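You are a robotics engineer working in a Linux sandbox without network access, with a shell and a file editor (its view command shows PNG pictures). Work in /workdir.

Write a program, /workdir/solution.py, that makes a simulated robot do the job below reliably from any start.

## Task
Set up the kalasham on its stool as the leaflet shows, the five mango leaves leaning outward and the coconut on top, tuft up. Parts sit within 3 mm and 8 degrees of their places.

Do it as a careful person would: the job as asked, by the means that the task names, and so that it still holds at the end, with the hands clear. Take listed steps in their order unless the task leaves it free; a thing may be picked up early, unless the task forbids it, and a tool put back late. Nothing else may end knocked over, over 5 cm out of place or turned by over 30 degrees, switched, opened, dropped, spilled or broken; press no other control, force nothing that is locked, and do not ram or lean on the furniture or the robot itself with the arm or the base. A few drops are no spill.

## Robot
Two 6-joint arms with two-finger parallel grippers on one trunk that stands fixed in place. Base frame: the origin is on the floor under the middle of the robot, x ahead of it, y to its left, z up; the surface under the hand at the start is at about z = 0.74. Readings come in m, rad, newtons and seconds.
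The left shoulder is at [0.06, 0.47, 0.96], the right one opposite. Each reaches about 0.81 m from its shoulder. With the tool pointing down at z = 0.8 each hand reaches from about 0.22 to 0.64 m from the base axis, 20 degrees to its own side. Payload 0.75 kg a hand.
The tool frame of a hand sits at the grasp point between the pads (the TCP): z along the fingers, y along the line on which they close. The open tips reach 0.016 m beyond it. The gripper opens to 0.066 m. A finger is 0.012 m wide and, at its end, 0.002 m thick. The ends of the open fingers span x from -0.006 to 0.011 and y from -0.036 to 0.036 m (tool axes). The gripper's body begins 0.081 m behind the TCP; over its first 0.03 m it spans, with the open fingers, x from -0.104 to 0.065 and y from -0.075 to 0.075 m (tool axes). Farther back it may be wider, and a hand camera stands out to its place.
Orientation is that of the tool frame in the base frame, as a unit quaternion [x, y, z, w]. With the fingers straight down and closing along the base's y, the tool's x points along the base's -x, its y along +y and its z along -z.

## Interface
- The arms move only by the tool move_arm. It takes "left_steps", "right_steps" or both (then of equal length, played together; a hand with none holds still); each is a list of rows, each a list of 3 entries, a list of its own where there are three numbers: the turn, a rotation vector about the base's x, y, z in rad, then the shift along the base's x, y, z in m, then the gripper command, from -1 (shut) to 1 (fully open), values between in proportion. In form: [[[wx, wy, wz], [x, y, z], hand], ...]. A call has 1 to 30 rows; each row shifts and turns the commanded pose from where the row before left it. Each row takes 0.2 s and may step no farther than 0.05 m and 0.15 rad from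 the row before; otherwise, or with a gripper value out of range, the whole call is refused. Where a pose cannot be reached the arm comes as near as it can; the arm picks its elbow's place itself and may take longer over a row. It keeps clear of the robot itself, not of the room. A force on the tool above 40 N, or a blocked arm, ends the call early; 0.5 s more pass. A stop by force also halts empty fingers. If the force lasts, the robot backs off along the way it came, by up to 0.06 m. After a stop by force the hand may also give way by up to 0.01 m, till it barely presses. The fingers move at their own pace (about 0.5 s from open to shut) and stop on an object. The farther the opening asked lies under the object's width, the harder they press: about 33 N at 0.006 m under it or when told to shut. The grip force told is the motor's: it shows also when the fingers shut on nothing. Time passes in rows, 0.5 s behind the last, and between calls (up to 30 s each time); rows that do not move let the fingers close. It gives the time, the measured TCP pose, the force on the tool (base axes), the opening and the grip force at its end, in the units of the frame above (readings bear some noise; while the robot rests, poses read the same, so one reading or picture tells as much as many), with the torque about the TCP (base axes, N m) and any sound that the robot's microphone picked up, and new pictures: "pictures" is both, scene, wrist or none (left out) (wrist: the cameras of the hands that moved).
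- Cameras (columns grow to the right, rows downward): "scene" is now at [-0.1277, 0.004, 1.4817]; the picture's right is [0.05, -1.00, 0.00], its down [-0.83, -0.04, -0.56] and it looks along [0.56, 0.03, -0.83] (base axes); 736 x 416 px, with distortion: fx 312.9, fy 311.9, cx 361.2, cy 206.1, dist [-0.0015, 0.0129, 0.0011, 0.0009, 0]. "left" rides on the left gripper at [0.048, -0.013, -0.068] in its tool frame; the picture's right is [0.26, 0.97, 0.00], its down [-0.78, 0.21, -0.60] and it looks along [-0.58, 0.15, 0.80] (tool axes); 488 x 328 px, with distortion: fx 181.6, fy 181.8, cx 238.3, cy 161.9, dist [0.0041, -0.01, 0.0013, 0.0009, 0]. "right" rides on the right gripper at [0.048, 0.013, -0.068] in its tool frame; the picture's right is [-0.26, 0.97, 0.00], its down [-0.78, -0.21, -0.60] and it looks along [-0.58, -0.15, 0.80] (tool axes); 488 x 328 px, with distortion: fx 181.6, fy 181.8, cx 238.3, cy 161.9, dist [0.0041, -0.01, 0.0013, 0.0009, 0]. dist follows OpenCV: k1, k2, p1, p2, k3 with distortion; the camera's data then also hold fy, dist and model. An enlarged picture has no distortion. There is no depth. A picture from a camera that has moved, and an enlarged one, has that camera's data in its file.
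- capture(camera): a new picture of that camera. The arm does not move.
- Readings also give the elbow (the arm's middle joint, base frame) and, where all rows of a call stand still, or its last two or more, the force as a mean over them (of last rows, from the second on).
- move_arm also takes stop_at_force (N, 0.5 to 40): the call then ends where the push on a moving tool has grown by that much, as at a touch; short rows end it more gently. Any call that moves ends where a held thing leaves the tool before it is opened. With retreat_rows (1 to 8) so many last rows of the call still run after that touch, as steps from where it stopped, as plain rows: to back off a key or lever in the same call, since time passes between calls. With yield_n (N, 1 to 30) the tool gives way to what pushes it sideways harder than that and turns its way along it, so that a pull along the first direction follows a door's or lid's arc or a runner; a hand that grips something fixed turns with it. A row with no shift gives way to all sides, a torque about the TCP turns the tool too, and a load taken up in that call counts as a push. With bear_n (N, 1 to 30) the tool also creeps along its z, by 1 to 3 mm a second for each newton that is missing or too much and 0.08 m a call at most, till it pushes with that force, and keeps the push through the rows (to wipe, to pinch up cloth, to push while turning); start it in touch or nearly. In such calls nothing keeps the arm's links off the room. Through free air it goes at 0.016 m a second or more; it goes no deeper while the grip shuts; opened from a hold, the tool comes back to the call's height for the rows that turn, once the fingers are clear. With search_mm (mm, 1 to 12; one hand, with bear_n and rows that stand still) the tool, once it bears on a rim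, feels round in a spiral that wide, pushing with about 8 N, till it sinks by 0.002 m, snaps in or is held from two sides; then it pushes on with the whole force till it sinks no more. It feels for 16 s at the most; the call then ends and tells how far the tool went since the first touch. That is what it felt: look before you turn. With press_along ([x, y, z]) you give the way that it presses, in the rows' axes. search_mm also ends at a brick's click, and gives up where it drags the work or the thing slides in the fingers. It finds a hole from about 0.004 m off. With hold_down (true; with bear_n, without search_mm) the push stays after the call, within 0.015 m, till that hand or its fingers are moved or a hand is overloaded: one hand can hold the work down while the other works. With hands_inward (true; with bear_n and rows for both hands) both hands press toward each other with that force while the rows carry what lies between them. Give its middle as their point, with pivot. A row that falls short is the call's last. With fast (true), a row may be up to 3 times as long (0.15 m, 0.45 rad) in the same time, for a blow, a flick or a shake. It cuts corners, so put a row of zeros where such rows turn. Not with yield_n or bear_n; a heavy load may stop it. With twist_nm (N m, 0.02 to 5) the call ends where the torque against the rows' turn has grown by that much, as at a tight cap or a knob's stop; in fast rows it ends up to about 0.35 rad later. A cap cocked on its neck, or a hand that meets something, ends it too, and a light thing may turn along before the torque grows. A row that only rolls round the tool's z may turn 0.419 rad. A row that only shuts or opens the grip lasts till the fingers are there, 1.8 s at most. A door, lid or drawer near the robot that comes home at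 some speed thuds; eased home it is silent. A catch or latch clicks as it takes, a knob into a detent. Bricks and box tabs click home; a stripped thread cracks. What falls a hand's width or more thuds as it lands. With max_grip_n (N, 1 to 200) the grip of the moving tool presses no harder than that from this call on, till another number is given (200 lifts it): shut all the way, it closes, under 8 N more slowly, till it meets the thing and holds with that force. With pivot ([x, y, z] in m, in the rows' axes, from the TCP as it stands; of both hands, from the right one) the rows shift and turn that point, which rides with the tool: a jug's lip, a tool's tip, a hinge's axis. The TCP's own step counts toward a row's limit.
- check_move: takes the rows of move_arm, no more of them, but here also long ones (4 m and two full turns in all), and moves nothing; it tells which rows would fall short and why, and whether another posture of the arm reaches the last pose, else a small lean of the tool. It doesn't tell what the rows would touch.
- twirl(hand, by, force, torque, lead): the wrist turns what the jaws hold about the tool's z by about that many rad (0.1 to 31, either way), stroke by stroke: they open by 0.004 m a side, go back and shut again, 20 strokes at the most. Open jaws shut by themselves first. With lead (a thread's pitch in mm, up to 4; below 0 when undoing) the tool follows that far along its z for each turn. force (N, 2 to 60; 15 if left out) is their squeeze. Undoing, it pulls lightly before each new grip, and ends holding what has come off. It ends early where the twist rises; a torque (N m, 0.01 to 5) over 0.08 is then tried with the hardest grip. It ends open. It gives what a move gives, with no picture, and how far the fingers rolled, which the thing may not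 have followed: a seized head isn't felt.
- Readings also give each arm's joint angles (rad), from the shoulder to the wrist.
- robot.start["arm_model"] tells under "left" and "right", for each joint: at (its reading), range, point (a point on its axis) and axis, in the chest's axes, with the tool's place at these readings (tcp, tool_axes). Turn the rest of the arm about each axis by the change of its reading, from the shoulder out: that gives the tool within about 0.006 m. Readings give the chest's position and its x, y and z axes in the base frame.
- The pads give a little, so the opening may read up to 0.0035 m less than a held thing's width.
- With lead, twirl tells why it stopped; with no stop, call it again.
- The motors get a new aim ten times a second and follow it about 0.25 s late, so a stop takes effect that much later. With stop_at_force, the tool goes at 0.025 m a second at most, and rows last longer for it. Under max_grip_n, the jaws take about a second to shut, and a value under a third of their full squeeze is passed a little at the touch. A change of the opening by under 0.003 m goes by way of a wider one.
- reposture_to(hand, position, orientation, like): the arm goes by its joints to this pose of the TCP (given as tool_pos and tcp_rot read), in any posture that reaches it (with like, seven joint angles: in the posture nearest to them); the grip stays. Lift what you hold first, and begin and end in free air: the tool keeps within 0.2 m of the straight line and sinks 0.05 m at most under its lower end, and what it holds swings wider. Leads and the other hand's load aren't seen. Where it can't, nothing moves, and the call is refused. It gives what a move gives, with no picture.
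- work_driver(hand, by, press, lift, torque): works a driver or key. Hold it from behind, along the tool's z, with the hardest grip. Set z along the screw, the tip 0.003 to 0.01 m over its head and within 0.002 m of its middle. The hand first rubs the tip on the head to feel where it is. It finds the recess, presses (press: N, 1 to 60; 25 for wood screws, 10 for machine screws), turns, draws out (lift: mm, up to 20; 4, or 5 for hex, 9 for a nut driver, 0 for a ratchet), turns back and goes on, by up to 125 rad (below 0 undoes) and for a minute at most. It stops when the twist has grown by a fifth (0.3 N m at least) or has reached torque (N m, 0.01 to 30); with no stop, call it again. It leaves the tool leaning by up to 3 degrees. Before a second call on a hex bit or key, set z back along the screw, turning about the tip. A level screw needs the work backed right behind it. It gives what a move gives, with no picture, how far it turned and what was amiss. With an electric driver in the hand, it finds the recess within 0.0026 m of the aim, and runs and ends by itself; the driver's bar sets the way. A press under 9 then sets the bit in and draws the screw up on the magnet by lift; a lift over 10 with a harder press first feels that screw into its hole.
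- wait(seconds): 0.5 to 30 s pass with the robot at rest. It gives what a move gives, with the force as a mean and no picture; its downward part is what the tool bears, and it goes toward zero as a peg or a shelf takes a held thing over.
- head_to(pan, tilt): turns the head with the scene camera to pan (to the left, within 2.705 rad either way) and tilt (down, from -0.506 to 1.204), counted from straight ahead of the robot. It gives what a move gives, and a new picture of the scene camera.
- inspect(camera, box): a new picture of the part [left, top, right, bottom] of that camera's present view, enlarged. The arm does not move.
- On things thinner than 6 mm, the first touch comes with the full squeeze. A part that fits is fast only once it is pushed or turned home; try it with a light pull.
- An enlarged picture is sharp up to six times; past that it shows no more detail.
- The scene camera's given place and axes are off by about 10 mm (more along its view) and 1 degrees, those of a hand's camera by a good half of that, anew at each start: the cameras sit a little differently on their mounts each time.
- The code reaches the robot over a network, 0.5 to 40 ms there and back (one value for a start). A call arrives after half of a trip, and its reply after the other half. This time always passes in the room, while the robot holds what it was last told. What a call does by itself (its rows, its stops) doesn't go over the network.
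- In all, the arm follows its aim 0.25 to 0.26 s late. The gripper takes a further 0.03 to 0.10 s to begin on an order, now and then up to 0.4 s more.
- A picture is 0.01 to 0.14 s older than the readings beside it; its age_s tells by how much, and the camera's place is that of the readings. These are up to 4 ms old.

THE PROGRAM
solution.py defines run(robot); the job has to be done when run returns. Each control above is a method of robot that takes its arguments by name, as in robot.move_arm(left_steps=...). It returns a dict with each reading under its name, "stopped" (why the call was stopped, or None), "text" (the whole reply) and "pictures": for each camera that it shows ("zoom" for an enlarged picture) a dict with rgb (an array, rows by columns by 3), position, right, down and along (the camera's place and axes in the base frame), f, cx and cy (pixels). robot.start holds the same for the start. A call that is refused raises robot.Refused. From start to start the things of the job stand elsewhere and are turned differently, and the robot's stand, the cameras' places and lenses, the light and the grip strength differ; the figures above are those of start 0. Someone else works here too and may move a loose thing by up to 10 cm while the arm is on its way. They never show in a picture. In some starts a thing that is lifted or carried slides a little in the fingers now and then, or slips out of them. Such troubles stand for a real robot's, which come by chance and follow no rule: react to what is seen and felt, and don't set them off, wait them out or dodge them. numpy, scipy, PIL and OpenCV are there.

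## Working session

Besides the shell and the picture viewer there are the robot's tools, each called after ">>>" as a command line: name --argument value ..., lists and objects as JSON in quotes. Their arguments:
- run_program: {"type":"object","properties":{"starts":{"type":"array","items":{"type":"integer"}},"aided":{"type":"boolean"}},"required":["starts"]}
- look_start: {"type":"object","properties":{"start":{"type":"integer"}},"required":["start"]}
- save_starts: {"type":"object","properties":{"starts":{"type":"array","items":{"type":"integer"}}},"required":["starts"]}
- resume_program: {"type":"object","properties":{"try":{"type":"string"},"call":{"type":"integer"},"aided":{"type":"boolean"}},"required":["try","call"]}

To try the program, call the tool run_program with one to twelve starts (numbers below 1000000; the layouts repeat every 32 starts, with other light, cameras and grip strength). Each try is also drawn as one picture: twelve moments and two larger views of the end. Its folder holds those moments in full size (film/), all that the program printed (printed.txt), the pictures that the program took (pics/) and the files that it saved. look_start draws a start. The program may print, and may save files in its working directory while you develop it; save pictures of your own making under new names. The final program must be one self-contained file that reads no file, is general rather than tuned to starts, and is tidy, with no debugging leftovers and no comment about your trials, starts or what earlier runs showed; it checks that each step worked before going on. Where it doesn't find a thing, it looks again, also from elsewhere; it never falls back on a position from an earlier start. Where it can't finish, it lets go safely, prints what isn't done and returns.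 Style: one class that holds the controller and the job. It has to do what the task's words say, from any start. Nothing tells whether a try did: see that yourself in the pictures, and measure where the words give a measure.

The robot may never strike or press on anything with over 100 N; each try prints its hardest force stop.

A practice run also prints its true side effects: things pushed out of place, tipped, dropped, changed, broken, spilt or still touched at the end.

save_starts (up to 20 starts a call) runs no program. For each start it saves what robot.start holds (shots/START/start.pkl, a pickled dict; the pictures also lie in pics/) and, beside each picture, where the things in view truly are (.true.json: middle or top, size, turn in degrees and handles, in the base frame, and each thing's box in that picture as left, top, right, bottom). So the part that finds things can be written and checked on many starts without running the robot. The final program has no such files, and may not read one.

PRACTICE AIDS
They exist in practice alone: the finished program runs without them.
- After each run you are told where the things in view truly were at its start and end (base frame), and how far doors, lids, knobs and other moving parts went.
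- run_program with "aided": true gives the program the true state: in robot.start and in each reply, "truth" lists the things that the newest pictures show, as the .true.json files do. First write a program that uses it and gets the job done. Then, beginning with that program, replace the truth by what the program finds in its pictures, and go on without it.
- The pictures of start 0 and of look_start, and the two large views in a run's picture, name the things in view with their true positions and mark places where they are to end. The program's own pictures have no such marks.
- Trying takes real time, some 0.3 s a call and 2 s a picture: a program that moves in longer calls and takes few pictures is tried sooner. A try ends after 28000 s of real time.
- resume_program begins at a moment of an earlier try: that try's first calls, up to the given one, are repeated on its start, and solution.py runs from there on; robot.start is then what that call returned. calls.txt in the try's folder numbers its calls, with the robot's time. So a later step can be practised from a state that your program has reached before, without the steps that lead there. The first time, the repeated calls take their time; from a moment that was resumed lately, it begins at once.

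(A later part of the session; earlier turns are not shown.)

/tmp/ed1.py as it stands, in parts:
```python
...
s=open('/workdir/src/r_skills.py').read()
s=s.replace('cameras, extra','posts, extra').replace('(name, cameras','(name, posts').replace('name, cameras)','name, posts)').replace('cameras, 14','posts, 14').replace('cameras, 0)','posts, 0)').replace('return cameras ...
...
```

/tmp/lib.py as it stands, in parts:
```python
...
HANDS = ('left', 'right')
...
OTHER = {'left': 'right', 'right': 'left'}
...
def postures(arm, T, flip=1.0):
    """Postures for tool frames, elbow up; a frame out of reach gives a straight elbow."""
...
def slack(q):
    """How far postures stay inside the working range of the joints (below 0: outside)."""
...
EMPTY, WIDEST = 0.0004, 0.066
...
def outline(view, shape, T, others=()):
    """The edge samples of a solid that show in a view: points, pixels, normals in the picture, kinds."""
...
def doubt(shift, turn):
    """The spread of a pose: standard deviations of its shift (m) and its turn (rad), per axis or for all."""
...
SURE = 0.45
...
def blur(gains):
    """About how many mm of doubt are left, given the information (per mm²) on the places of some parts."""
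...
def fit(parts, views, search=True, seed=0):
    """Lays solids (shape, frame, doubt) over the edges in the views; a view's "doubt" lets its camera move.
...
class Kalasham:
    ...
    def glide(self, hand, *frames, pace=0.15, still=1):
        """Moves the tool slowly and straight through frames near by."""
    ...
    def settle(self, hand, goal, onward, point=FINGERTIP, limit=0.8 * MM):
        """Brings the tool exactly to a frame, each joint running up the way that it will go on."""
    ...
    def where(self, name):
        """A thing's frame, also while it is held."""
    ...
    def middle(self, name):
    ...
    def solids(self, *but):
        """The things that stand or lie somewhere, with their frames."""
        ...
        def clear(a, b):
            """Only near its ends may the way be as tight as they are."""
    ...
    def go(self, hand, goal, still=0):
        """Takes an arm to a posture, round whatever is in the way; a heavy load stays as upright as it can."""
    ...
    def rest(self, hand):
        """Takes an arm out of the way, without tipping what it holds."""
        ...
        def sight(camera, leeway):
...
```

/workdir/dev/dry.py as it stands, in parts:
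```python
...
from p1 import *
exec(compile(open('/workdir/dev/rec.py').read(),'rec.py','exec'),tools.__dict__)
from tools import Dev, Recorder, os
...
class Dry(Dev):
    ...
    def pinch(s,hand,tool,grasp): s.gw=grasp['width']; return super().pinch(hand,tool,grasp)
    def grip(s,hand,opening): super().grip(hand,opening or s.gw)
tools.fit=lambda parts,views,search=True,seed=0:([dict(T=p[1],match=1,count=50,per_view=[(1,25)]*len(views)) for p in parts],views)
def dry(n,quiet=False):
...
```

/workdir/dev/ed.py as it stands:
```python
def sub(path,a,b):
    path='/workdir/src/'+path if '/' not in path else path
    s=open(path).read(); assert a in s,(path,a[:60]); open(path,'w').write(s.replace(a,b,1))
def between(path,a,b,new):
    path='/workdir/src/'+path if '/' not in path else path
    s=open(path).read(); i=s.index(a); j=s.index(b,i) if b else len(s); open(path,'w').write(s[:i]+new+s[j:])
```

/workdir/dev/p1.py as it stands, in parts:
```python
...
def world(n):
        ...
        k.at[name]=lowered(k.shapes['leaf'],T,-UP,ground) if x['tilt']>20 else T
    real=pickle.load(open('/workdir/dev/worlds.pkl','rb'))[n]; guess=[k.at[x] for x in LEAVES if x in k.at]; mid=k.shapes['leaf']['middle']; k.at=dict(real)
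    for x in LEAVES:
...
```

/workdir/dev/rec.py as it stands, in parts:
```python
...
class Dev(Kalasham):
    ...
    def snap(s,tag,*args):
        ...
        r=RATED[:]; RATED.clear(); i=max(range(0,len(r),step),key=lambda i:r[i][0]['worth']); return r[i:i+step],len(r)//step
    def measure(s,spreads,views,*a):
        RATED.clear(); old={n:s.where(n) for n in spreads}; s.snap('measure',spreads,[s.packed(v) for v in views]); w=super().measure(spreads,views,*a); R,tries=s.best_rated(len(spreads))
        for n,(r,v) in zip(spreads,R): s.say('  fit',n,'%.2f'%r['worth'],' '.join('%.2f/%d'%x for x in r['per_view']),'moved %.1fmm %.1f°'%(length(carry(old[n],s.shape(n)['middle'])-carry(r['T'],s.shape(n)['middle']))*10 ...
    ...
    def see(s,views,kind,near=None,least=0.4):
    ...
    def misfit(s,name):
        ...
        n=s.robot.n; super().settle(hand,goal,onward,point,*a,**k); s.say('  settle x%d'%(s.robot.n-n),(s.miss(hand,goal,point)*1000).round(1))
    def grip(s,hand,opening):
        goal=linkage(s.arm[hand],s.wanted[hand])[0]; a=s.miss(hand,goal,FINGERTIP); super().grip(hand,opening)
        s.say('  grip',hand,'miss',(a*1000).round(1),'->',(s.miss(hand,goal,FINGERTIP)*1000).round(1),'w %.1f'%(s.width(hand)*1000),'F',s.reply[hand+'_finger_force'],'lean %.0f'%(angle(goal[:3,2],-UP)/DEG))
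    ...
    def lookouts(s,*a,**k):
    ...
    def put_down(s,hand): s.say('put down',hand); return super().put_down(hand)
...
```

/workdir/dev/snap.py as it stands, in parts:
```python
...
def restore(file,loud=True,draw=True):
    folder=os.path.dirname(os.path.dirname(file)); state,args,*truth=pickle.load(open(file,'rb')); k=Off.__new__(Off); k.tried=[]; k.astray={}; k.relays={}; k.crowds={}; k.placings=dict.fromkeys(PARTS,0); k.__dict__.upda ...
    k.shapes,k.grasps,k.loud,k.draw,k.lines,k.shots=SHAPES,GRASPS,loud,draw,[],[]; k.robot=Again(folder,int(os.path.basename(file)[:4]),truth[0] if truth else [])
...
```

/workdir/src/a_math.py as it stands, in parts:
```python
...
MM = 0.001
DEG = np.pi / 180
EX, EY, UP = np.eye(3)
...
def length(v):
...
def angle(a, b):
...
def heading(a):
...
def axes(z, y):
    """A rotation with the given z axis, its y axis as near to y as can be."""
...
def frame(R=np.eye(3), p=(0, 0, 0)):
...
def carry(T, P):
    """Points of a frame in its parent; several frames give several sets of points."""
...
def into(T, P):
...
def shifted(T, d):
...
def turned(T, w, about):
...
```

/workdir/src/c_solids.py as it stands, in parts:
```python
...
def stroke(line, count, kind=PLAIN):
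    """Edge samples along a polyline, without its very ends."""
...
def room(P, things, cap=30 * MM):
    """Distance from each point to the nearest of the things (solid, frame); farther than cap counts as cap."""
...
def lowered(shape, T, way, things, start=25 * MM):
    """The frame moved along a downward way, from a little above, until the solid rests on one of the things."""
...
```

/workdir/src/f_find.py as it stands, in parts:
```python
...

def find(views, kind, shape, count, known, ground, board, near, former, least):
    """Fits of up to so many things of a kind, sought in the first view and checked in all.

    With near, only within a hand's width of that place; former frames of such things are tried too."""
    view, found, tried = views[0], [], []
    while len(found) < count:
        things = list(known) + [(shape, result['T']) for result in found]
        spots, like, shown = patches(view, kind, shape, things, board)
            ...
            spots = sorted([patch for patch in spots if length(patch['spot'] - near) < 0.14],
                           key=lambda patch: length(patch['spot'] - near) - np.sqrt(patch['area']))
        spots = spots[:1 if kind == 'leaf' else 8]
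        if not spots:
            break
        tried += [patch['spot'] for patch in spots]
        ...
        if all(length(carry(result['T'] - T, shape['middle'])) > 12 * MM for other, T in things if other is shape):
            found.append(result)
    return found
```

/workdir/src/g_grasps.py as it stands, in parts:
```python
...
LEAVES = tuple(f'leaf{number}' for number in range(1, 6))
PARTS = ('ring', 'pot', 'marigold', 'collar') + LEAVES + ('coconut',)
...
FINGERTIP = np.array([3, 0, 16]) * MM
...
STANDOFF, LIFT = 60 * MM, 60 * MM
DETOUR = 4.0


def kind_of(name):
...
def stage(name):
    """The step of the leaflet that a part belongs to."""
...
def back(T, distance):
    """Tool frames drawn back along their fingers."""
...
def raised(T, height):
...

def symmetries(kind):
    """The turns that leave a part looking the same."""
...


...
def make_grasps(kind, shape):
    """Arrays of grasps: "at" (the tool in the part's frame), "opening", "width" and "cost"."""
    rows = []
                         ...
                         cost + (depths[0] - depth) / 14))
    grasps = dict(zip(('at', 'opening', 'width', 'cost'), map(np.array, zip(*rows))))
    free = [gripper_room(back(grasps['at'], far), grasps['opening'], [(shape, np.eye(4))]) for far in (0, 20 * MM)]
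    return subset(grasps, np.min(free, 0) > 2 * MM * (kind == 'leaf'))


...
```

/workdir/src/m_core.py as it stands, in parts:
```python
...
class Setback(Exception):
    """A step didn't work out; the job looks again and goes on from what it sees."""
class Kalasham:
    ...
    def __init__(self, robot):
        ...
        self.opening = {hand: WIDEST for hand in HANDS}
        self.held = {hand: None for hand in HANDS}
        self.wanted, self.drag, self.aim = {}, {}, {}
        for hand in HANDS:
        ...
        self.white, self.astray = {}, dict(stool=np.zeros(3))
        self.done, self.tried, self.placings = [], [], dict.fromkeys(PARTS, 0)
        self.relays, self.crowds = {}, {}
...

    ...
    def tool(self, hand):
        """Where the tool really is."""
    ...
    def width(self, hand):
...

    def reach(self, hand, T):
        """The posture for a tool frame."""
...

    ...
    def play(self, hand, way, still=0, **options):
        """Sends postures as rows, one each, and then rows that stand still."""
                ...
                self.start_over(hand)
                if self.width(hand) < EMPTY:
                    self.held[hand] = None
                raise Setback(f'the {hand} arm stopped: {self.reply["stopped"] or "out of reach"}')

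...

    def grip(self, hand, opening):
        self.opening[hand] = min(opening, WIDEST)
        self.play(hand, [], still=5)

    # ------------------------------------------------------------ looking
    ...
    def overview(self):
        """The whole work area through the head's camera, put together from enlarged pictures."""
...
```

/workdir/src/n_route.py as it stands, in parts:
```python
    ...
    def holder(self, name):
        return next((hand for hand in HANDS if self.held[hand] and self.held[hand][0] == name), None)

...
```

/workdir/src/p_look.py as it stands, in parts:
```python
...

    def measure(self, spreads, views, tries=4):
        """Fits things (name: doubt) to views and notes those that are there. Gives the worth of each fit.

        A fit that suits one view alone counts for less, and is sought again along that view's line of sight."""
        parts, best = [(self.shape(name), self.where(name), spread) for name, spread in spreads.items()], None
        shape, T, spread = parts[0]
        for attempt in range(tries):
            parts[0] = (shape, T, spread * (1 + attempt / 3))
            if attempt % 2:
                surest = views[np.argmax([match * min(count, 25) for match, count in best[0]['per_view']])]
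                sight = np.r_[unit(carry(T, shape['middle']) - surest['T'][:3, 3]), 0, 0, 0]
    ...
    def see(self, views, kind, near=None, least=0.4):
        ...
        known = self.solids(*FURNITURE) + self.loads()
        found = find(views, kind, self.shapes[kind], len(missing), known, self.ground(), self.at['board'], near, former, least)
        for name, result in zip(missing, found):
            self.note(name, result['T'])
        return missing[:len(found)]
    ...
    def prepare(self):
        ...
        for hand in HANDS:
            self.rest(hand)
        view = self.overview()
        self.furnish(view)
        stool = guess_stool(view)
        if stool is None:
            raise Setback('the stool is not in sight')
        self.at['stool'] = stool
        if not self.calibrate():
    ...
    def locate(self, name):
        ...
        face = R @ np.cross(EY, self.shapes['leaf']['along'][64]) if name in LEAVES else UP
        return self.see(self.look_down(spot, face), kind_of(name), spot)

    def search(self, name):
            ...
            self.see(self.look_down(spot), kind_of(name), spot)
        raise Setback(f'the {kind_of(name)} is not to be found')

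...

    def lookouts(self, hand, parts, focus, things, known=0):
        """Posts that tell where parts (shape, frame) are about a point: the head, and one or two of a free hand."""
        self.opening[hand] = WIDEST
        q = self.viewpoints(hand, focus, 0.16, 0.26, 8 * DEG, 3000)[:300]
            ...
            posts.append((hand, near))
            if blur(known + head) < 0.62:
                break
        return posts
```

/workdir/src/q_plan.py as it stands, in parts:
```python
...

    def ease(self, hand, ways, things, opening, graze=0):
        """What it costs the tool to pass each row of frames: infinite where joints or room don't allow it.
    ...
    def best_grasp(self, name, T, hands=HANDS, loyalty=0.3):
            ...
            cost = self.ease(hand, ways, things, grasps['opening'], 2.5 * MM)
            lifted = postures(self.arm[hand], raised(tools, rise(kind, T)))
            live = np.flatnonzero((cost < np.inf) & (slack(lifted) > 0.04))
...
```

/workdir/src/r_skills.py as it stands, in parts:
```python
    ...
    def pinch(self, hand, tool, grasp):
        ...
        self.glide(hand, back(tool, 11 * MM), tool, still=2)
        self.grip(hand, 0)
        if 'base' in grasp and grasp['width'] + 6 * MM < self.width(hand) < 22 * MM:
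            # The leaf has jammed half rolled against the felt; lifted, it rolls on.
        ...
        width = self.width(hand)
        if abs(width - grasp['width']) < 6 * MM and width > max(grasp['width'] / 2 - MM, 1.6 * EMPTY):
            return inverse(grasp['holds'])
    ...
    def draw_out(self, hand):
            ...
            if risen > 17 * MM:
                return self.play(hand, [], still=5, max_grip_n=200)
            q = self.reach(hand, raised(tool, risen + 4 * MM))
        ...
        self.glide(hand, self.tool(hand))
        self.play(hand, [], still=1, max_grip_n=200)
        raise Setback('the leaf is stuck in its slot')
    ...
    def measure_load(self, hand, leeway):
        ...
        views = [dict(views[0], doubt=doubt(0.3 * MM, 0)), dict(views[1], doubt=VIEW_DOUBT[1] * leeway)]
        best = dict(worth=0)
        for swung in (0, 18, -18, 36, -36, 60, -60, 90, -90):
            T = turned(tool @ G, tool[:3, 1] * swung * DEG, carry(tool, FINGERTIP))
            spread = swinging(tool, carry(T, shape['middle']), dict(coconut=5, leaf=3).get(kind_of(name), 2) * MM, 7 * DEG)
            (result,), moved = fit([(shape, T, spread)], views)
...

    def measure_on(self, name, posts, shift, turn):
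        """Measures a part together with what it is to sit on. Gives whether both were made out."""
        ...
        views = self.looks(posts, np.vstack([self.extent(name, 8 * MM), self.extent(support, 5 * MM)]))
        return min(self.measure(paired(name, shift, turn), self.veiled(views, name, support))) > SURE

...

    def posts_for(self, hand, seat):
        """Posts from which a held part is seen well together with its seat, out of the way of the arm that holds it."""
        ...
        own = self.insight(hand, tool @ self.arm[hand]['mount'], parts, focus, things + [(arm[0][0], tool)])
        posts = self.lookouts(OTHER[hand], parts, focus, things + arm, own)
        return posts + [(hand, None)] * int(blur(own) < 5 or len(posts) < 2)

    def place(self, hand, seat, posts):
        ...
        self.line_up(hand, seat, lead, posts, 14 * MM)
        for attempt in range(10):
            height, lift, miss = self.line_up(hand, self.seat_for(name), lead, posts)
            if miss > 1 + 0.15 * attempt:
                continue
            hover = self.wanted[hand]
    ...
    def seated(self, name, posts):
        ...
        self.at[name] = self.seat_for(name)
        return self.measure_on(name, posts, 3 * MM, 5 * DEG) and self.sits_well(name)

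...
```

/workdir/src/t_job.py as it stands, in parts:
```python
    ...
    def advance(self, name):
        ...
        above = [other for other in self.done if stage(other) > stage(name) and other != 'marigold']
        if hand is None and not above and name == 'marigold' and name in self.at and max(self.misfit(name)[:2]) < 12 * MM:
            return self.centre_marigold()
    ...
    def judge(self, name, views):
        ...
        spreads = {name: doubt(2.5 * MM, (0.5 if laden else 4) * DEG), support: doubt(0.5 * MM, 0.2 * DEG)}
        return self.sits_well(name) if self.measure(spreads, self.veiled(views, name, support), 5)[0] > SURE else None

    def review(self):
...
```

```bash
cd /workdir; export OMP_NUM_THREADS=1 OPENBLAS_NUM_THREADS=1; cp -r src /tmp/src_030; cat > /tmp/e2.py <<'E'
import sys; sys.path.insert(0,'/workdir/dev')
from ed import *
# emptiness by force
sub('m_core.py',"""    def reach(self, hand, T):""","""    def empty(self, hand):
        \"\"\"Whether the fingers are shut on nothing: on the thinnest blade they press harder than on each other.\"\"\"
        return self.width(hand) < EMPTY and self.reply[hand + '_finger_force'] < 1.13 * self.idle_force[hand]

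    def reach(self, hand, T):""")
sub('m_core.py',"""                if self.width(hand) < EMPTY:
                    self.held[hand] = None
""","""                if 'left the tool' in self.reply['text']:
                    self.held[hand] = None
""")
sub('m_core.py',"""        self.held = {hand: None for hand in HANDS}
""","""        self.held, self.idle_force = dict.fromkeys(HANDS), dict.fromkeys(HANDS, 0)
""")
sub('m_core.py',"""    def grip(self, hand, opening):
        self.opening[hand] = min(opening, WIDEST)
        self.play(hand, [], still=5)
""","""    def grip(self, hand, opening, **options):
        self.opening[hand] = min(opening, WIDEST)
        self.play(hand, [], still=5, **options)
""")
sub('m_core.py',"self.done, self.tried, self.placings = [], [], dict.fromkeys(PARTS, 0)","self.done, self.placings = [], dict.fromkeys(PARTS, 0)\n        self.tried, self.blanks, self.cleared = [], [], []")
sub('p_look.py',"""            self.rest(hand)
        view = self.overview()
        self.furnish(view)
""","""            self.rest(hand)
            self.grip(hand, 0)
            self.idle_force[hand] = self.reply[hand + '_finger_force']
            self.grip(hand, WIDEST)
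        view = self.overview()
        self.furnish(view)
""")
sub('g_grasps.py',"""    grasps = dict(zip(('at', 'opening', 'width', 'cost'), map(np.array, zip(*rows))))
""","""    grasps = dict(zip(('at', 'opening', 'width', 'cost'), map(np.array, zip(*rows))))
    # Squeezed hard by its narrow sides, a leaf's stem would roll over.
    grasps['force'] = np.where((kind == 'leaf') & (grasps['width'] == 8 * MM), 11, FULL_GRIP)
""")
sub('g_grasps.py','''"opening", "width" and "cost"."""''','''"opening", "width", "force" and "cost"."""''')
sub('g_grasps.py',"DETOUR = 4.0\n","DETOUR, FULL_GRIP = 4.0, 200\n")
sub('r_skills.py',"        self.grip(hand, 0)\n        if 'base'","        self.grip(hand, 0, max_grip_n=int(grasp['force']))\n        if 'base'")
sub('r_skills.py',"and width > max(grasp['width'] / 2 - MM, 1.6 * EMPTY):","and width > grasp['width'] / 2 - 1.2 * MM and not self.empty(hand):")
sub('r_skills.py',"still=5, max_grip_n=200)","still=5, max_grip_n=FULL_GRIP)")
sub('r_skills.py',"still=1, max_grip_n=200)","still=1, max_grip_n=FULL_GRIP)")
sub('r_skills.py',"            if self.width(hand) < EMPTY:\n                break","            if self.empty(hand):\n                break")
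between('r_skills.py',"        best = dict(worth=0)\n        for swung","            spread = swinging","""        best, turns = dict(worth=0), [tool[:3, 1] * swung for swung in (0, 18, -18, 36, -36, 60, -60, 90, -90)]
        if name in LEAVES:
            turns[3:3] = [(tool @ G)[:3, 2] * rolled for rolled in (20, -20, 90, -90)]
        for turn in turns:
            T = turned(tool @ G, turn * DEG, carry(tool, FINGERTIP))
""")
sub('t_job.py',"            if self.width(hand) < EMPTY:\n","            if self.empty(hand):\n")
sub('t_job.py',"""                self.rest(hand)
                self.check_load(hand)
""","""                self.rest(hand)
                if not self.check_load(hand) and self.held[hand]:
                    self.put_down(hand)
""".replace(" and self.held[hand]",""))
# phantoms and ranking
sub('f_find.py',"""def find(views, kind, shape, count, known, ground, board, near, former, least):
    \"\"\"Fits of up to so many things of a kind, sought in the first view and checked in all.

    With near, only within a hand's width of that place; former frames of such things are tried too.\"\"\"
    view, found, tried = views[0], [], []
    while len(found) < count:
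""","""def find(views, kind, shape, count, known, ground, board, near, former, least, blanks):
    \"\"\"The best fits of up to so many things of a kind, sought in the first view and checked in all.

    With near, only within a hand's width of that place, else anywhere but at the blank places; former frames of
    such things are tried too.\"\"\"
    view, found, tried = views[0], [], []
    while sum(result['worth'] > 0.55 or kind != 'leaf' for result in found) < count and len(tried) < 12:
""")
sub('f_find.py',"""                           key=lambda patch: length(patch['spot'] - near) - np.sqrt(patch['area']))
""","""                           key=lambda patch: length(patch['spot'] - near) - np.sqrt(patch['area']))
        else:
            spots = [patch for patch in spots if all(length(patch['spot'] - spot) > 40 * MM for spot in blanks)]
""")
sub('f_find.py',"            found.append(result)\n    return found","            found.append(result)\n    return sorted(found, key=lambda result: -result['worth'])[:count]")
sub('p_look.py',"""        found = find(views, kind, self.shapes[kind], len(missing), known, self.ground(), self.at['board'], near, former, least)
""","""        found = find(views, kind, self.shapes[kind], len(missing), known, self.ground(), self.at['board'], near, former,
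                     least, [spot for sought, spot in self.blanks if sought == kind])
""")
sub('p_look.py',"""        return self.see(self.look_down(spot, face), kind_of(name), spot)
""","""        names = self.see(self.look_down(spot, face), kind_of(name), spot)
        if not names:
            self.blanks.append((kind_of(name), spot))
        return names
""")
sub('p_look.py',"""        raise Setback(f'the {kind_of(name)} is not to be found')""","""        self.blanks.clear()
        raise Setback(f'the {kind_of(name)} is not to be found')""")
# two real views
sub('p_look.py',"""    def lookouts(self, hand, parts, focus, things, known=0):
        \"\"\"Posts that tell where parts (shape, frame) are about a point: the head, and one or two of a free hand.\"\"\"
""","""    def lookouts(self, hand, parts, focus, things, known=0, enough=0.62):
        \"\"\"Posts that tell where parts (shape, frame) are about a point: the head, and one or two of a free hand.

        One will do if it leaves little enough doubt and isn't alone in showing the first part.\"\"\"
""")
sub('p_look.py',"            if blur(known + head) < 0.62:\n","            if blur(known + head) < enough and blur((known - mine + head)[:1]) < 3.4:\n")
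sub('r_skills.py',"    def posts_for(self, hand, seat):","    def posts_for(self, hand, seat, enough=0.62):")
sub('r_skills.py',"""        posts = self.lookouts(OTHER[hand], parts, focus, things + arm, own)
""","""        posts = self.lookouts(OTHER[hand], parts, focus, things + arm, own * (blur(own) < 5), enough)
""")
sub('r_skills.py',"""        for attempt in range(10):
            height, lift, miss""","""        for attempt in range(10):
            if attempt in (4, 7):
                posts = self.posts_for(hand, seat, 0)
            height, lift, miss""")
# parts that hang askew
sub('p_look.py',"""    def measure(self, spreads, views, tries=4):
        \"\"\"Fits things (name: doubt) to views and notes those that are there. Gives the worth of each fit.

        A fit that suits one view alone counts for less, and is sought again along that view's line of sight.\"\"\"
""","""    def measure(self, spreads, views, tries=4, others=()):
        \"\"\"Fits things (name: doubt) to views and notes those that are there. Gives the worth of each fit.

        A fit that suits one view alone counts for less, and is sought again along that view's line of sight.
        Last, other frames are tried for the first thing.\"\"\"
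""")
sub('p_look.py',"""        for attempt in range(tries):
            parts[0] = (shape, T, spread * (1 + attempt / 3))
            if attempt % 2:
""","""        for attempt in range(tries + len(others)):
            parts[0] = (shape, T, spread * (1 + attempt / 3))
            if attempt >= tries:
                parts[0] = (shape, others[attempt - tries], doubt(2.5 * MM, 5 * DEG))
            elif attempt % 2:
""")
sub('g_grasps.py',"""def symmetries(kind):""","""def hanging(name, seat):
    \"\"\"Frames in which a part that goes round or into the pot's neck may have caught on its lip.\"\"\"
    tilt, rim = dict(marigold=(18, 44), collar=(10, 32)).get(name, (0, 0))
    return [turned(seat, np.cross(UP, way) * tilt * DEG, seat[:3, 3] + rim * MM * way)
            for way in heading(np.arange(8) * 45 * DEG) if tilt]


def symmetries(kind):""")
sub('r_skills.py',"""    def measure_on(self, name, posts, shift, turn):""","""    def measure_on(self, name, posts, shift, turn, others=()):""")
sub('r_skills.py',"self.veiled(views, name, support))) > SURE","self.veiled(views, name, support), others=others)) > SURE")
sub('r_skills.py',"self.measure_on(name, posts, 3 * MM, 5 * DEG) and","self.measure_on(name, posts, 3 * MM, 5 * DEG, hanging(name, self.at[name])) and")
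sub('t_job.py',"""        return self.sits_well(name) if self.measure(spreads, self.veiled(views, name, support), 5)[0] > SURE else None
""","""        others = [] if any(stage(other) > stage(name) for other in self.done) else hanging(name, self.at[name])
        worth, _ = self.measure(spreads, self.veiled(views, name, support), 5, others)
        return self.sits_well(name) if worth > SURE else None
""")
sub('t_job.py',"and name in self.at and max(self.misfit(name)[:2]) < 12 * MM:","and self.round_neck(name):")
sub('t_job.py',"if hand is None and not above and name == 'marigold' and self.round_neck(name):","if hand is None and not above and self.round_neck(name):")
sub('q_plan.py',"""    def ease(self""","""    def round_neck(self, name):
        \"\"\"Whether a part is the marigold and lies or hangs round the pot's neck.\"\"\"
        return name == 'marigold' and name in self.at and max(np.divide(self.misfit(name)[:2], (12, 24))) < MM

    def ease(self""")
sub('q_plan.py',"""            lifted = postures(self.arm[hand], raised(tools""","""            if self.round_neck(name):
                level = raised(self.seat_for(name), 4 * MM) @ grasps['at']
                cost += self.ease(hand, [level, back(level, 25 * MM)], self.solids(name), grasps['opening'], 2.5 * MM)
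            lifted = postures(self.arm[hand], raised(tools""")
sub('/workdir/dev/rec.py',"def measure(s,spreads,views,*a):","def measure(s,spreads,views,*a,**k):")
sub('/workdir/dev/rec.py',"super().measure(spreads,views,*a)","super().measure(spreads,views,*a,**k)")
sub('/workdir/dev/rec.py',"def grip(s,hand,opening):","def grip(s,hand,opening,**k):")
sub('/workdir/dev/rec.py',"super().grip(hand,opening)","super().grip(hand,opening,**k)")
sub('/workdir/dev/dry.py',"def grip(s,hand,opening): super().grip(hand,opening or s.gw)","def grip(s,hand,opening,**k): super().grip(hand,opening or s.gw)")
sub('/workdir/dev/snap.py',"k.tried=[];","k.tried=[]; k.blanks=[]; k.cleared=[]; k.idle_force=dict(left=0,right=0);")
E
python3 /tmp/e2.py; grep -n "def turned" -A5 src/a_math.py; grep -n "def heading" -A4 src/a_math.py; cat > dev/p5.py <<'E'
"what the finished stack adds to the cost of taking each leaf"
from p1 import *
def one(n):
    k=world(n); out=[]
    for name in LEAVES:
        d=(k.middle(name)-k.at['stool'][:3,3])[:2]
        if length(d)>.26: continue
        k.relays.clear(); now=k.best_grasp(name,k.at[name],loyalty=0)[0]; at=dict(k.at); res=[]
        for p in ('ring','pot','marigold','collar'): k.at[p]=k.seats(p)[0]
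        for far in (0,1):
            if far:
                others=[x for x in LEAVES if x!=name]
                for x,T in zip(others,k.next_seats(name)): k.at[x]=T
            res.append(k.best_grasp(name,k.at[name],loyalty=0)[0])
        k.at=at; out.append('%d %s d(%.0f,%.0f) now %.1f stack %.1f +far %.1f'%(n,name,*d*1000,now,*res))
    return out
if __name__=='__main__':
    cv2.setNumThreads(1)
    from multiprocessing import Pool
    for o in Pool(2).map(one,range(32),1):
        for l in o: print(l)
E
timeout 560 python3 dev/p5.py > /tmp/p5.txt; awk '{d=$7-$5; if (d>0.8 || $7=="inf" || $7>8) print}' /tmp/p5.txt; wc -l /tmp/p5.txt
```

```text
106:def turned(T, w, about):
107-    R = rot(w)
108-    return frame(R @ T[:3, :3], about + R @ (T[:3, 3] - about))
109-
110-
111-def combinations(*choices):
60:def heading(a):
61-    return np.stack([np.cos(a), np.sin(a), 0 * a], -1)
62-
63-
64-def bearing(v):
0 /tmp/p5.txt[ WARN:0@0.260] global loadsave.cpp:275 findDecoder imread_('runs/011_start34/pics/000_scene.png'): can't open/read file: check file path/integrity
[ WARN:0@0.262] global loadsave.cpp:275 findDecoder imread_('runs/011_start34/pics/000_scene.png'): can't open/read file: check file path/integrity
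[ WARN:0@0.269] global loadsave.cpp:275 findDecoder imread_('runs/011_start34/pics/000_scene.png'): can't open/read file: check file path/integrity
[ WARN:0@0.275] global loadsave.cpp:275 findDecoder imread_('runs/011_start34/pics/000_scene.png'): can't open/read file: check file path/integrity
[ WARN:0@0.277] global loadsave.cpp:275 findDecoder imread_('runs/011_start34/pics/000_scene.png'): can't open/read file: check file path/integrity
[ WARN:0@0.280] global loadsave.cpp:275 findDecoder imread_('runs/011_start34/pics/000_scene.png'): can't open/read file: check file path/integrity
[ WARN:0@0.281] global loadsave.cpp:275 findDecoder imread_('runs/011_start34/pics/000_scene.png'): can't open/read file: check file path/integrity
[ WARN:0@0.285] global loadsave.cpp:275 findDecoder imread_('runs/011_start34/pics/000_scene.png'): can't open/read file: check file path/integrity
[ WARN:0@0.286] global loadsave.cpp:275 findDecoder imread_('runs/011_start34/pics/000_scene.png'): can't open/read file: check file path/integrity
[ WARN:0@0.289] global loadsave.cpp:275 findDecoder imread_('runs/011_start34/pics/000_scene.png'): can't open/read file: check file path/integrity
[ WARN:0@0.290] global loadsave.cpp:275 findDecoder imread_('runs/011_start34/pics/000_scene.png'): can't open/read file: check file path/integrity
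[ WARN:0@0.294] global loadsave.cpp:275 findDecoder imread_('runs/011_start34/pics/000_scene.png'): can't open/read file: check file path/integrity
[ WARN:0@0.298] global loadsave.cpp:275 findDecoder imread_('runs/011_start34/pics/000_scene.png'): can't open/read file: check file path/integrity
[ WARN:0@0.298] global loadsave.cpp:275 findDecoder imread_('runs/011_start34/pics/000_scene.png'): can't open/read file: check file path/integrity
[ WARN:0@0.303] global loadsave.cpp:275 findDecoder imread_('runs/011_start34/pics/000_scene.png'): can't open/read file: check file path/integrity
[ WARN:0@0.303] global loadsave.cpp:275 findDecoder imread_('runs/011_start34/pics/000_scene.png'): can't open/read file: check file path/integrity
[ WARN:0@0.307] global loadsave.cpp:275 findDecoder imread_('runs/011_start34/pics/000_scene.png'): can't open/read file: check file path/integrity
[ WARN:0@0.307] global loadsave.cpp:275 findDecoder imread_('runs/011_start34/pics/000_scene.png'): can't open/read file: check file path/integrity
[ WARN:0@0.312] global loadsave.cpp:275 findDecoder imread_('runs/011_start34/pics/000_scene.png'): can't open/read file: check file path/integrity
[ WARN:0@0.312] global loadsave.cpp:275 findDecoder imread_('runs/011_start34/pics/000_scene.png'): can't open/read file: check file path/integrity
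[ WARN:0@0.316] global loadsave.cpp:275 findDecoder imread_('runs/011_start34/pics/000_scene.png'): can't open/read file: check file path/integrity
[ WARN:0@0.316] global loadsave.cpp:275 findDecoder imread_('runs/011_start34/pics/000_scene.png'): can't open/read file: check file path/integrity
[ WARN:0@0.320] global loadsave.cpp:275 findDecoder imread_('runs/011_start34/pics/000_scene.png'): can't open/read file: check file path/integrity
[ WARN:0@0.321] global loadsave.cpp:275 findDecoder imread_('runs/011_start34/pics/000_scene.png'): can't open/read file: check file path/integrity
[ WARN:0@0.325] global loadsave.cpp:275 findDecoder imread_('runs/011_start34/pics/000_scene.png'): can't open/read file: check file path/integrity
[ WARN:0@0.325] global loadsave.cpp:275 findDecoder imread_('runs/011_start34/pics/000_scene.png'): can't open/read file: check file path/integrity
[ WARN:0@0.329] global loadsave.cpp:275 findDecoder imread_('runs/011_start34/pics/000_scene.png'): can't open/read file: check file path/integrity
[ WARN:0@0.330] global loadsave.cpp:275 findDecoder imread_('runs/011_start34/pics/000_scene.png'): can't open/read file: check file path/integrity
[ WARN:0@0.334] global loadsave.cpp:275 findDecoder imread_('runs/011_start34/pics/000_scene.png'): can't open/read file: check file path/integrity
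[ WARN:0@0.335] global loadsave.cpp:275 findDecoder imread_('runs/011_start34/pics/000_scene.png'): can't open/read file: check file path/integrity
[ WARN:0@0.338] global loadsave.cpp:275 findDecoder imread_('runs/011_start34/pics/000_scene.png'): can't open/read file: check file path/integrity
[ WARN:0@0.339] global loadsave.cpp:275 findDecoder imread_('runs/011_start34/pics/000_scene.png'): can't open/read file: check file path/integrity
multiprocessing.pool.RemoteTraceback: 
"""
Traceback (most recent call last):
  File "/workdir/dev/p5.py", line 4, in one
    k=world(n); out=[]
  File "/workdir/dev/p1.py", line 7, in world
    k=Kalasham(Fake('runs/011_start34')); t=json.load(open(glob.glob(f'shots/{n}/pics/*scene.true.json')[0]))['things']
               ~~~~^^^^^^^^^^^^^^^^^^^^
  File "/workdir/dev/fake.py", line 7, in __init__
    s.start=with_rgb(load_log(folder)[0][2]); s.r=dict(s.start); s.k=Kalasham(s); s.q={h:s.k.posture(h) for h in HANDS}; s.T={h:s.k.read_frame(h) for h in HANDS}
            ~~~~~~~~^^^^^^^^^^^^^^^^^^^^^^^^
  File "/workdir/dev/tools.py", line 63, in with_rgb
    r=dict(r); r['pictures']={c:dict(p,rgb=cv2.imread(p['file'])[...,::-1].copy()) for c,p in r['pictures'].items()}; return r
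                                           ~~~~~~~~~~~~~~~~~~~~~^^^^^^^^^^
TypeError: 'NoneType' object is not subscriptable
"""

The above exception was the direct cause of the following exception:

Traceback (most recent call last):
  File "/workdir/dev/p5.py", line 20, in <module>
    for o in Pool(2).map(one,range(32),1):
             ~~~~~~~~~~~^^^^^^^^^^^^^^^^^
TypeError: 'NoneType' object is not subscriptable
```

```bash
cd /workdir; export OMP_NUM_THREADS=1 OPENBLAS_NUM_THREADS=1; python3 - <<'E'
import sys; sys.path.insert(0,'/workdir/dev')
from ed import *
sub('/workdir/dev/tools.py',"rgb=cv2.imread(p['file'])[...,::-1].copy())","rgb=cv2.imread(p['file'])[...,::-1].copy() if os.path.exists(p['file']) else np.zeros((416,736,3) if c=='scene' else (328,488,3),np.uint8))")
E
ls shots/5/pics | head -4; timeout 560 python3 dev/p5.py > /tmp/p5.txt 2>/tmp/err; tail -2 /tmp/err; awk '{d=$7-$5; if (d>0.8 || $7=="inf" || $7>8 || $9-$5>0.8 || $9=="inf") print}' /tmp/p5.txt; wc -l /tmp/p5.txt
```

```text
000_left.json
000_left.png
000_left.true.json
000_right.json
0 leaf1 d(55,-152) now 8.6 stack 8.6 +far 8.7
0 leaf2 d(82,-215) now 9.5 stack 9.5 +far 7.1
1 leaf2 d(-170,14) now 3.9 stack 3.9 +far 6.6
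1 leaf3 d(30,-166) now 8.6 stack 8.9 +far 8.9
3 leaf1 d(-28,-150) now 1.6 stack 2.3 +far 2.5
5 leaf3 d(-160,-7) now 3.1 stack 3.9 +far 4.6
5 leaf4 d(36,-238) now 2.2 stack 2.2 +far 5.6
6 leaf1 d(140,-188) now 2.8 stack 3.3 +far 5.1
6 leaf3 d(128,-75) now 3.2 stack 9.3 +far 9.3
7 leaf2 d(-136,-59) now 3.3 stack 4.3 +far 4.6
7 leaf5 d(66,-130) now 2.9 stack 3.6 +far 3.9
9 leaf4 d(11,-175) now 4.6 stack 7.1 +far 7.1
10 leaf2 d(101,-232) now 9.3 stack 9.3 +far 9.3
10 leaf3 d(-187,26) now 1.8 stack 1.8 +far 5.7
10 leaf4 d(10,-102) now 3.6 stack 7.6 +far 7.6
11 leaf5 d(28,-190) now 1.3 stack 1.3 +far 2.6
13 leaf1 d(-182,-8) now 3.2 stack 2.6 +far 6.6
13 leaf3 d(80,-234) now 2.7 stack 6.4 +far 6.4
14 leaf4 d(103,-178) now 4.8 stack 4.8 +far 7.8
14 leaf5 d(-16,-105) now 2.2 stack 3.0 +far 3.9
15 leaf1 d(-166,-33) now 2.6 stack 3.5 +far 6.6
15 leaf4 d(-164,-115) now 3.4 stack 3.4 +far 5.4
16 leaf4 d(-171,-78) now 2.0 stack 2.0 +far 3.4
18 leaf5 d(87,-198) now 10.6 stack 10.6 +far 10.6
19 leaf2 d(100,-118) now 4.1 stack 9.0 +far 9.0
20 leaf4 d(17,-212) now 2.9 stack 2.9 +far 6.5
21 leaf1 d(158,-102) now 3.4 stack 3.9 +far 4.2
21 leaf2 d(140,34) now 2.6 stack 6.8 +far 6.8
21 leaf3 d(32,-254) now 1.2 stack 1.2 +far 3.6
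21 leaf4 d(153,-35) now 3.8 stack 7.4 +far 6.2
22 leaf1 d(209,-108) now 3.2 stack 3.7 +far 5.3
23 leaf3 d(120,-162) now 4.8 stack 7.7 +far 7.7
23 leaf5 d(131,78) now inf stack 17.8 +far 17.8
24 leaf1 d(95,-192) now 3.2 stack 4.8 +far 7.4
25 leaf4 d(177,-17) now 3.1 stack 5.1 +far 6.0
27 leaf1 d(-149,8) now 3.0 stack 4.1 +far 4.7
27 leaf2 d(-165,-80) now 2.4 stack 2.4 +far 3.6
27 leaf4 d(135,-13) now 2.5 stack 15.0 +far 15.5
29 leaf5 d(43,-215) now 9.8 stack 9.8 +far 9.8
30 leaf1 d(-160,-22) now 3.8 stack 4.0 +far 7.7
31 leaf5 d(151,-67) now 5.2 stack 5.2 +far 10.3
58 /tmp/p5.txt
```

```bash
cd /workdir; export OMP_NUM_THREADS=1 OPENBLAS_NUM_THREADS=1; grep -n "def axes" -A6 src/a_math.py; grep -n "^def room" -A14 src/c_solids.py; grep -n "^def gripper_room" -A22 src/c_solids.py;  grep -n "^def lowered" -A14 src/*.py; cat > /tmp/e3.py <<'E'
import sys; sys.path.insert(0,'/workdir/dev')
from ed import *
s=open('/workdir/src/s_nudge.py').read()
open('/workdir/src/s_nudge.py','w').write(s.rstrip('\n')+'''

    def drags(self, name):
        """The longest shift in each direction by which a lying leaf can slide toward or within the board's outline."""
        T, board = self.at[name], self.at['board']
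        now = np.abs(into(board, self.middle(name))[:2])
        things = self.solids(name, 'table', 'board') if (now < [0.17, 0.4]).all() else self.solids(name, 'table')
        for way in heading(np.arange(12) * 30 * DEG + self.random.uniform(0, 1)):
            shifts = np.outer(np.arange(11) * 10 * MM, way)
            free = room(carry(T, self.shape(name)['sparse']) + shifts[:, None], things).min(1)
            inside = np.abs(into(board, self.middle(name) + shifts)[:, :2]) < np.maximum([0.13, 0.36], now + 10 * MM)
            count = np.cumprod((free > min(free[0] - MM, 3 * MM)) & inside.all(1)).sum()
            if count > 3:
                yield shifts[count - 1]

    def best_drag(self, name):
        """The cost of grasping a leaf once it has been dragged as well as can be, the hand for that, and its stroke."""
        T, shape, best = self.at[name], self.shape(name), (np.inf, None, None)
        R = axes(self.random.normal(0, 0.8, (400, 3)) * [1, 1, 0] - UP, self.random.standard_normal((400, 3)))
        tools = frame(R, carry(T, shape['spine'][self.random.integers(30, 90, 400)]) - R @ FINGERTIP)
        for shift in self.drags(name):
            ways = [shifted(tools, shift * share + height * MM * UP) for share, height in ((0, 30), (0, 7), (0.5, 7), (1, 7), (1, 30))]
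            cost = [self.ease(hand, ways, self.solids(name), 0) + angle(R[:, :, 2], -UP) for hand in HANDS]
            side, i = np.unravel_index(np.argmin(cost), np.shape(cost))
            if cost[side][i] < best[0]:
                goal = lowered(shape, shifted(T, shift + 10 * MM * UP), -UP, self.ground())
                total = cost[side][i] + min(self.best_grasp(name, goal, loyalty=0)[0], 20)
                best = min(best, (total, HANDS[side], shifted(tools[i], np.outer(np.linspace(0, 1, 5), shift))),
                           key=lambda option: option[0])
        return best

    def drag_leaf(self, name, hand, stroke):
        """Drags a leaf along with the shut fingers pressed on its rib."""
        self.rest(OTHER[hand])
        self.grip(hand, 0)
        self.go(hand, self.reach(hand, raised(stroke[0], 30 * MM)), still=2)
        self.settle(hand, raised(stroke[0], 12 * MM), stroke[0], limit=1.5 * MM)
        self.glide(hand, raised(stroke[0], -9 * MM), still=1)
        self.glide(hand, *raised(stroke, -9 * MM), pace=0.3)
        self.glide(hand, raised(stroke[-1], 30 * MM), pace=0.25)
        self.at[name] = shifted(self.at[name], (stroke[-1] - stroke[0])[:3, 3])
''')
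E
python3 /tmp/e3.py; grep -n "def shifted" -A5 src/a_math.py; cat > dev/p6.py <<'E'
"drags for leaves that are hard to take beside the finished stack"
from p1 import *
def one(a):
    n,name=a; k=world(n)
    for p in ('ring','pot','marigold','collar'): k.at[p]=k.seats(p)[0]; k.done.append(p)
    for x,T in zip([x for x in LEAVES if x!=name],k.next_seats(name)): k.at[x]=T; k.done.append(x)
    t=time.process_time(); c0=k.best_grasp(name,k.at[name],loyalty=0)[0]; c,h,s=k.best_drag(name)
    print(n,name,'%.1f -> %.1f'%(c0,c),h,None if s is None else ((s[-1]-s[0])[:2,3].round(3),'lean %.0f'%(angle(s[0][:3,2],-UP)/DEG)),len(list(k.drags(name))),'%.0fs'%(time.process_time()-t),flush=True)
if __name__=='__main__':
    cv2.setNumThreads(1)
    from multiprocessing import Pool
    Pool(2).map(one,[(23,'leaf5'),(27,'leaf4'),(6,'leaf3'),(19,'leaf2'),(10,'leaf2'),(18,'leaf5'),(31,'leaf5'),(1,'leaf3'),(21,'leaf2'),(21,'leaf4')],1)
E
timeout 500 python3 dev/p6.py 2>&1 | tail -12
```

```text
73:def axes(z, y):
74-    """A rotation with the given z axis, its y axis as near to y as can be."""
75-    z = unit(z)
76-    x = unit(np.cross(y, z))
77-    return np.stack(np.broadcast_arrays(x, np.cross(z, x), z), -1)
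78-
79-
324:def room(P, things, cap=30 * MM):
325-    """Distance from each point to the nearest of the things (solid, frame); farther than cap counts as cap."""
326-    flat = P.reshape(-1, 3)
327-    columns, out = np.ascontiguousarray(flat.T), np.full(len(flat), cap)
328-    least, most = columns.min(1, initial=9), columns.max(1, initial=-9)
329-    for shape, T in things:
330-        corners = carry(T, shape['corners'])
331-        low, high = corners.min(0) - cap, corners.max(0) + cap
332-        if (low > most).any() or (high < least).any():
333-            continue
334-        near = np.flatnonzero(((columns > low[:, None]) & (columns < high[:, None])).all(0))
335-        if len(near):
336-            out[near] = np.minimum(out[near], shape['distance']((flat.take(near, 0) - T[:3, 3]) @ T[:3, :3]))
337-    return out.reshape(P.shape[:-1])
338-
291:def gripper_room(T, opening, things, cap=14 * MM):
292-    """For each tool frame, the room that the gripper has beyond what it should have, up to cap."""
293-    P, moves, margin = gripper_probes()
294-    apart = np.multiply.outer(np.broadcast_to(opening, len(T)), moves)
295-    middles = P.mean(1)
296-    extent = (length(P - middles[:, None]) + margin).max(1)
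297-    at_middles = room(carry(T, middles + apart), things, cap + extent.max())
298-    free = np.minimum(at_middles.min(1) - margin.mean(1)[at_middles.argmin(1)], cap)
299-    i, j = np.nonzero((at_middles - extent < free[:, None]) & (free[:, None] > -6 * MM))
300-    closer = room(carry(T[i], P[j] + apart[i, j][:, None]), things, cap + margin.max()) - margin[j]
301-    np.minimum.at(free, i, closer.min(1))
302-    return free
303-
304-
305-def make_limb(a, b, radius=36 * MM):
306-    def distance(P):
307-        share = np.clip((P - a) @ (b - a) / length(b - a) ** 2, 0, 1)
308-        return length(P - a - share[..., None] * (b - a)) - radius
309-
310-    corners = box_skin(0, np.full(3, radius), 1)
311-    return dict(solid(distance, None, np.vstack([a + corners, b + corners])), halo=5 * MM)
312-
313-
src/c_solids.py:340:def lowered(shape, T, way, things, start=25 * MM):
src/c_solids.py-341-    """The frame moved along a downward way, from a little above, until the solid rests on one of the things."""
src/c_solids.py-342-    P = carry(T, shape['skin'])
src/c_solids.py-343-    P = P[P[:, 2] < P[:, 2].min() + 25 * MM]
src/c_solids.py-344-    way = way / max(-way[2], 0.3)
src/c_solids.py-345-    steps = np.arange(-start, 2 * start, 3 * MM)
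src/c_solids.py-346-    gaps = room(P[::len(P) // 200 + 1] + steps[:, None, None] * way, things, 6 * MM).min(1)
src/c_solids.py-347-    free = np.flatnonzero((gaps[:-1] > 0) & (gaps[1:] <= 0))
src/c_solids.py-348-    if not len(free):
src/c_solids.py-349-        return T
src/c_solids.py-350-    i = free[np.abs(steps[free]).argmin()]
src/c_solids.py-351-    return shifted(T, (steps[i] + 3 * MM * gaps[i] / (gaps[i] - gaps[i + 1])) * way)
src/c_solids.py-352-
src/c_solids.py-353-
102:def shifted(T, d):
103-    return frame(T[..., :3, :3], T[..., :3, 3] + d)
104-
105-
106-def turned(T, w, about):
107-    R = rot(w)
27 leaf4 15.1 -> inf None None 7 1s
23 leaf5 17.8 -> 6.0 left (array([-0.026,  0.097]), 'lean 33') 9 1s
6 leaf3 4.5 -> 4.2 right (array([ 0.026, -0.097]), 'lean 20') 7 1s
19 leaf2 3.7 -> 2.9 right (array([-0.008, -0.029]), 'lean 2') 8 1s
10 leaf2 3.5 -> 1.9 right (array([-0.048, -0.013]), 'lean 13') 8 2s
18 leaf5 0.9 -> 1.3 right (array([ 0.008, -0.029]), 'lean 23') 4 1s
31 leaf5 5.2 -> 3.0 right (array([-0.026, -0.097]), 'lean 35') 8 1s
1 leaf3 3.9 -> 4.0 right (array([ 0.024, -0.087]), 'lean 5') 6 1s
21 leaf2 5.1 -> 4.3 left (array([-0.026,  0.097]), 'lean 25') 6 2s
21 leaf4 4.9 -> 5.0 right (array([ 0.026, -0.097]), 'lean 28') 9 2s
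```

```bash
cd /workdir; export OMP_NUM_THREADS=1 OPENBLAS_NUM_THREADS=1; cat > /tmp/q.py <<'E'
import sys; sys.path.insert(0,'/workdir/dev')
from p1 import *
k=world(27); name='leaf4'
for p in ('ring','pot','marigold','collar'): k.at[p]=k.seats(p)[0]; k.done.append(p)
for x,T in zip([x for x in LEAVES if x!=name],k.next_seats(name)): k.at[x]=T; k.done.append(x)
T=k.at[name]; sh=k.shapes['leaf']; N=20000; rng=k.random
R=axes(rng.normal(0,.8,(N,3))*[1,1,0]-UP,rng.standard_normal((N,3))); idx=rng.integers(0,130,N)
tools=frame(R,carry(T,sh['spine'][idx])-R@FINGERTIP)
print(k.at['stool'][:3,3],k.middle(name),carry(T,sh['spine'][[0,-1]]))
for h in HANDS:
    c=k.ease(h,[raised(tools,.03),raised(tools,.007)],k.solids(name),0); ok=c<np.inf
    print(h,ok.sum(),(slack(postures(k.arm[h],raised(tools,.007)))>.04).sum())
    for i in np.argsort(c)[:4]: print('  ',c[i].round(1),idx[i],R[i,:,2].round(2))
    for s in k.drags(name):
        c2=k.ease(h,[raised(tools[ok],.007),shifted(tools[ok],s*.5+.007*UP),shifted(tools[ok],s+.007*UP),shifted(tools[ok],s+.03*UP)],k.solids(name),0) if ok.any() else np.array([np.inf])
        print('    ',s.round(3),(c2<np.inf).sum())
E
python3 /tmp/q.py
```

```text
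[ 0.472 -0.     0.779] [ 0.607 -0.013  0.756] [[ 0.631  0.015  0.762]
 [ 0.586 -0.065  0.756]]
left 0 13
   inf 114 [ 0.23  0.54 -0.81]
   inf 117 [-0.65  0.45 -0.62]
   inf 94 [-0.36  0.39 -0.84]
   inf 9 [ 0.23  0.02 -0.97]
     [-0.001  0.1    0.   ] 0
     [-0.04   0.069  0.   ] 0
     [-0.035  0.02   0.   ] 0
     [-0.03 -0.    0.  ] 0
     [-0.043 -0.025  0.   ] 0
     [-0.04 -0.07  0.  ] 0
     [ 0.001 -0.1    0.   ] 0
right 82 1025
   0.4 125 [ 0.33  0.61 -0.72]
   0.4 127 [ 0.32  0.49 -0.81]
   0.4 125 [ 0.33  0.51 -0.8 ]
   0.4 127 [ 0.32  0.49 -0.81]
     [0.008 0.049 0.   ] 0
     [-0.035  0.094  0.   ] 0
     [-0.031  0.025  0.   ] 0
     [-0.03   0.005  0.   ] 3
     [-0.037 -0.014  0.   ] 9
     [-0.063 -0.077  0.   ] 47
     [-0.016 -0.099  0.   ] 54
```

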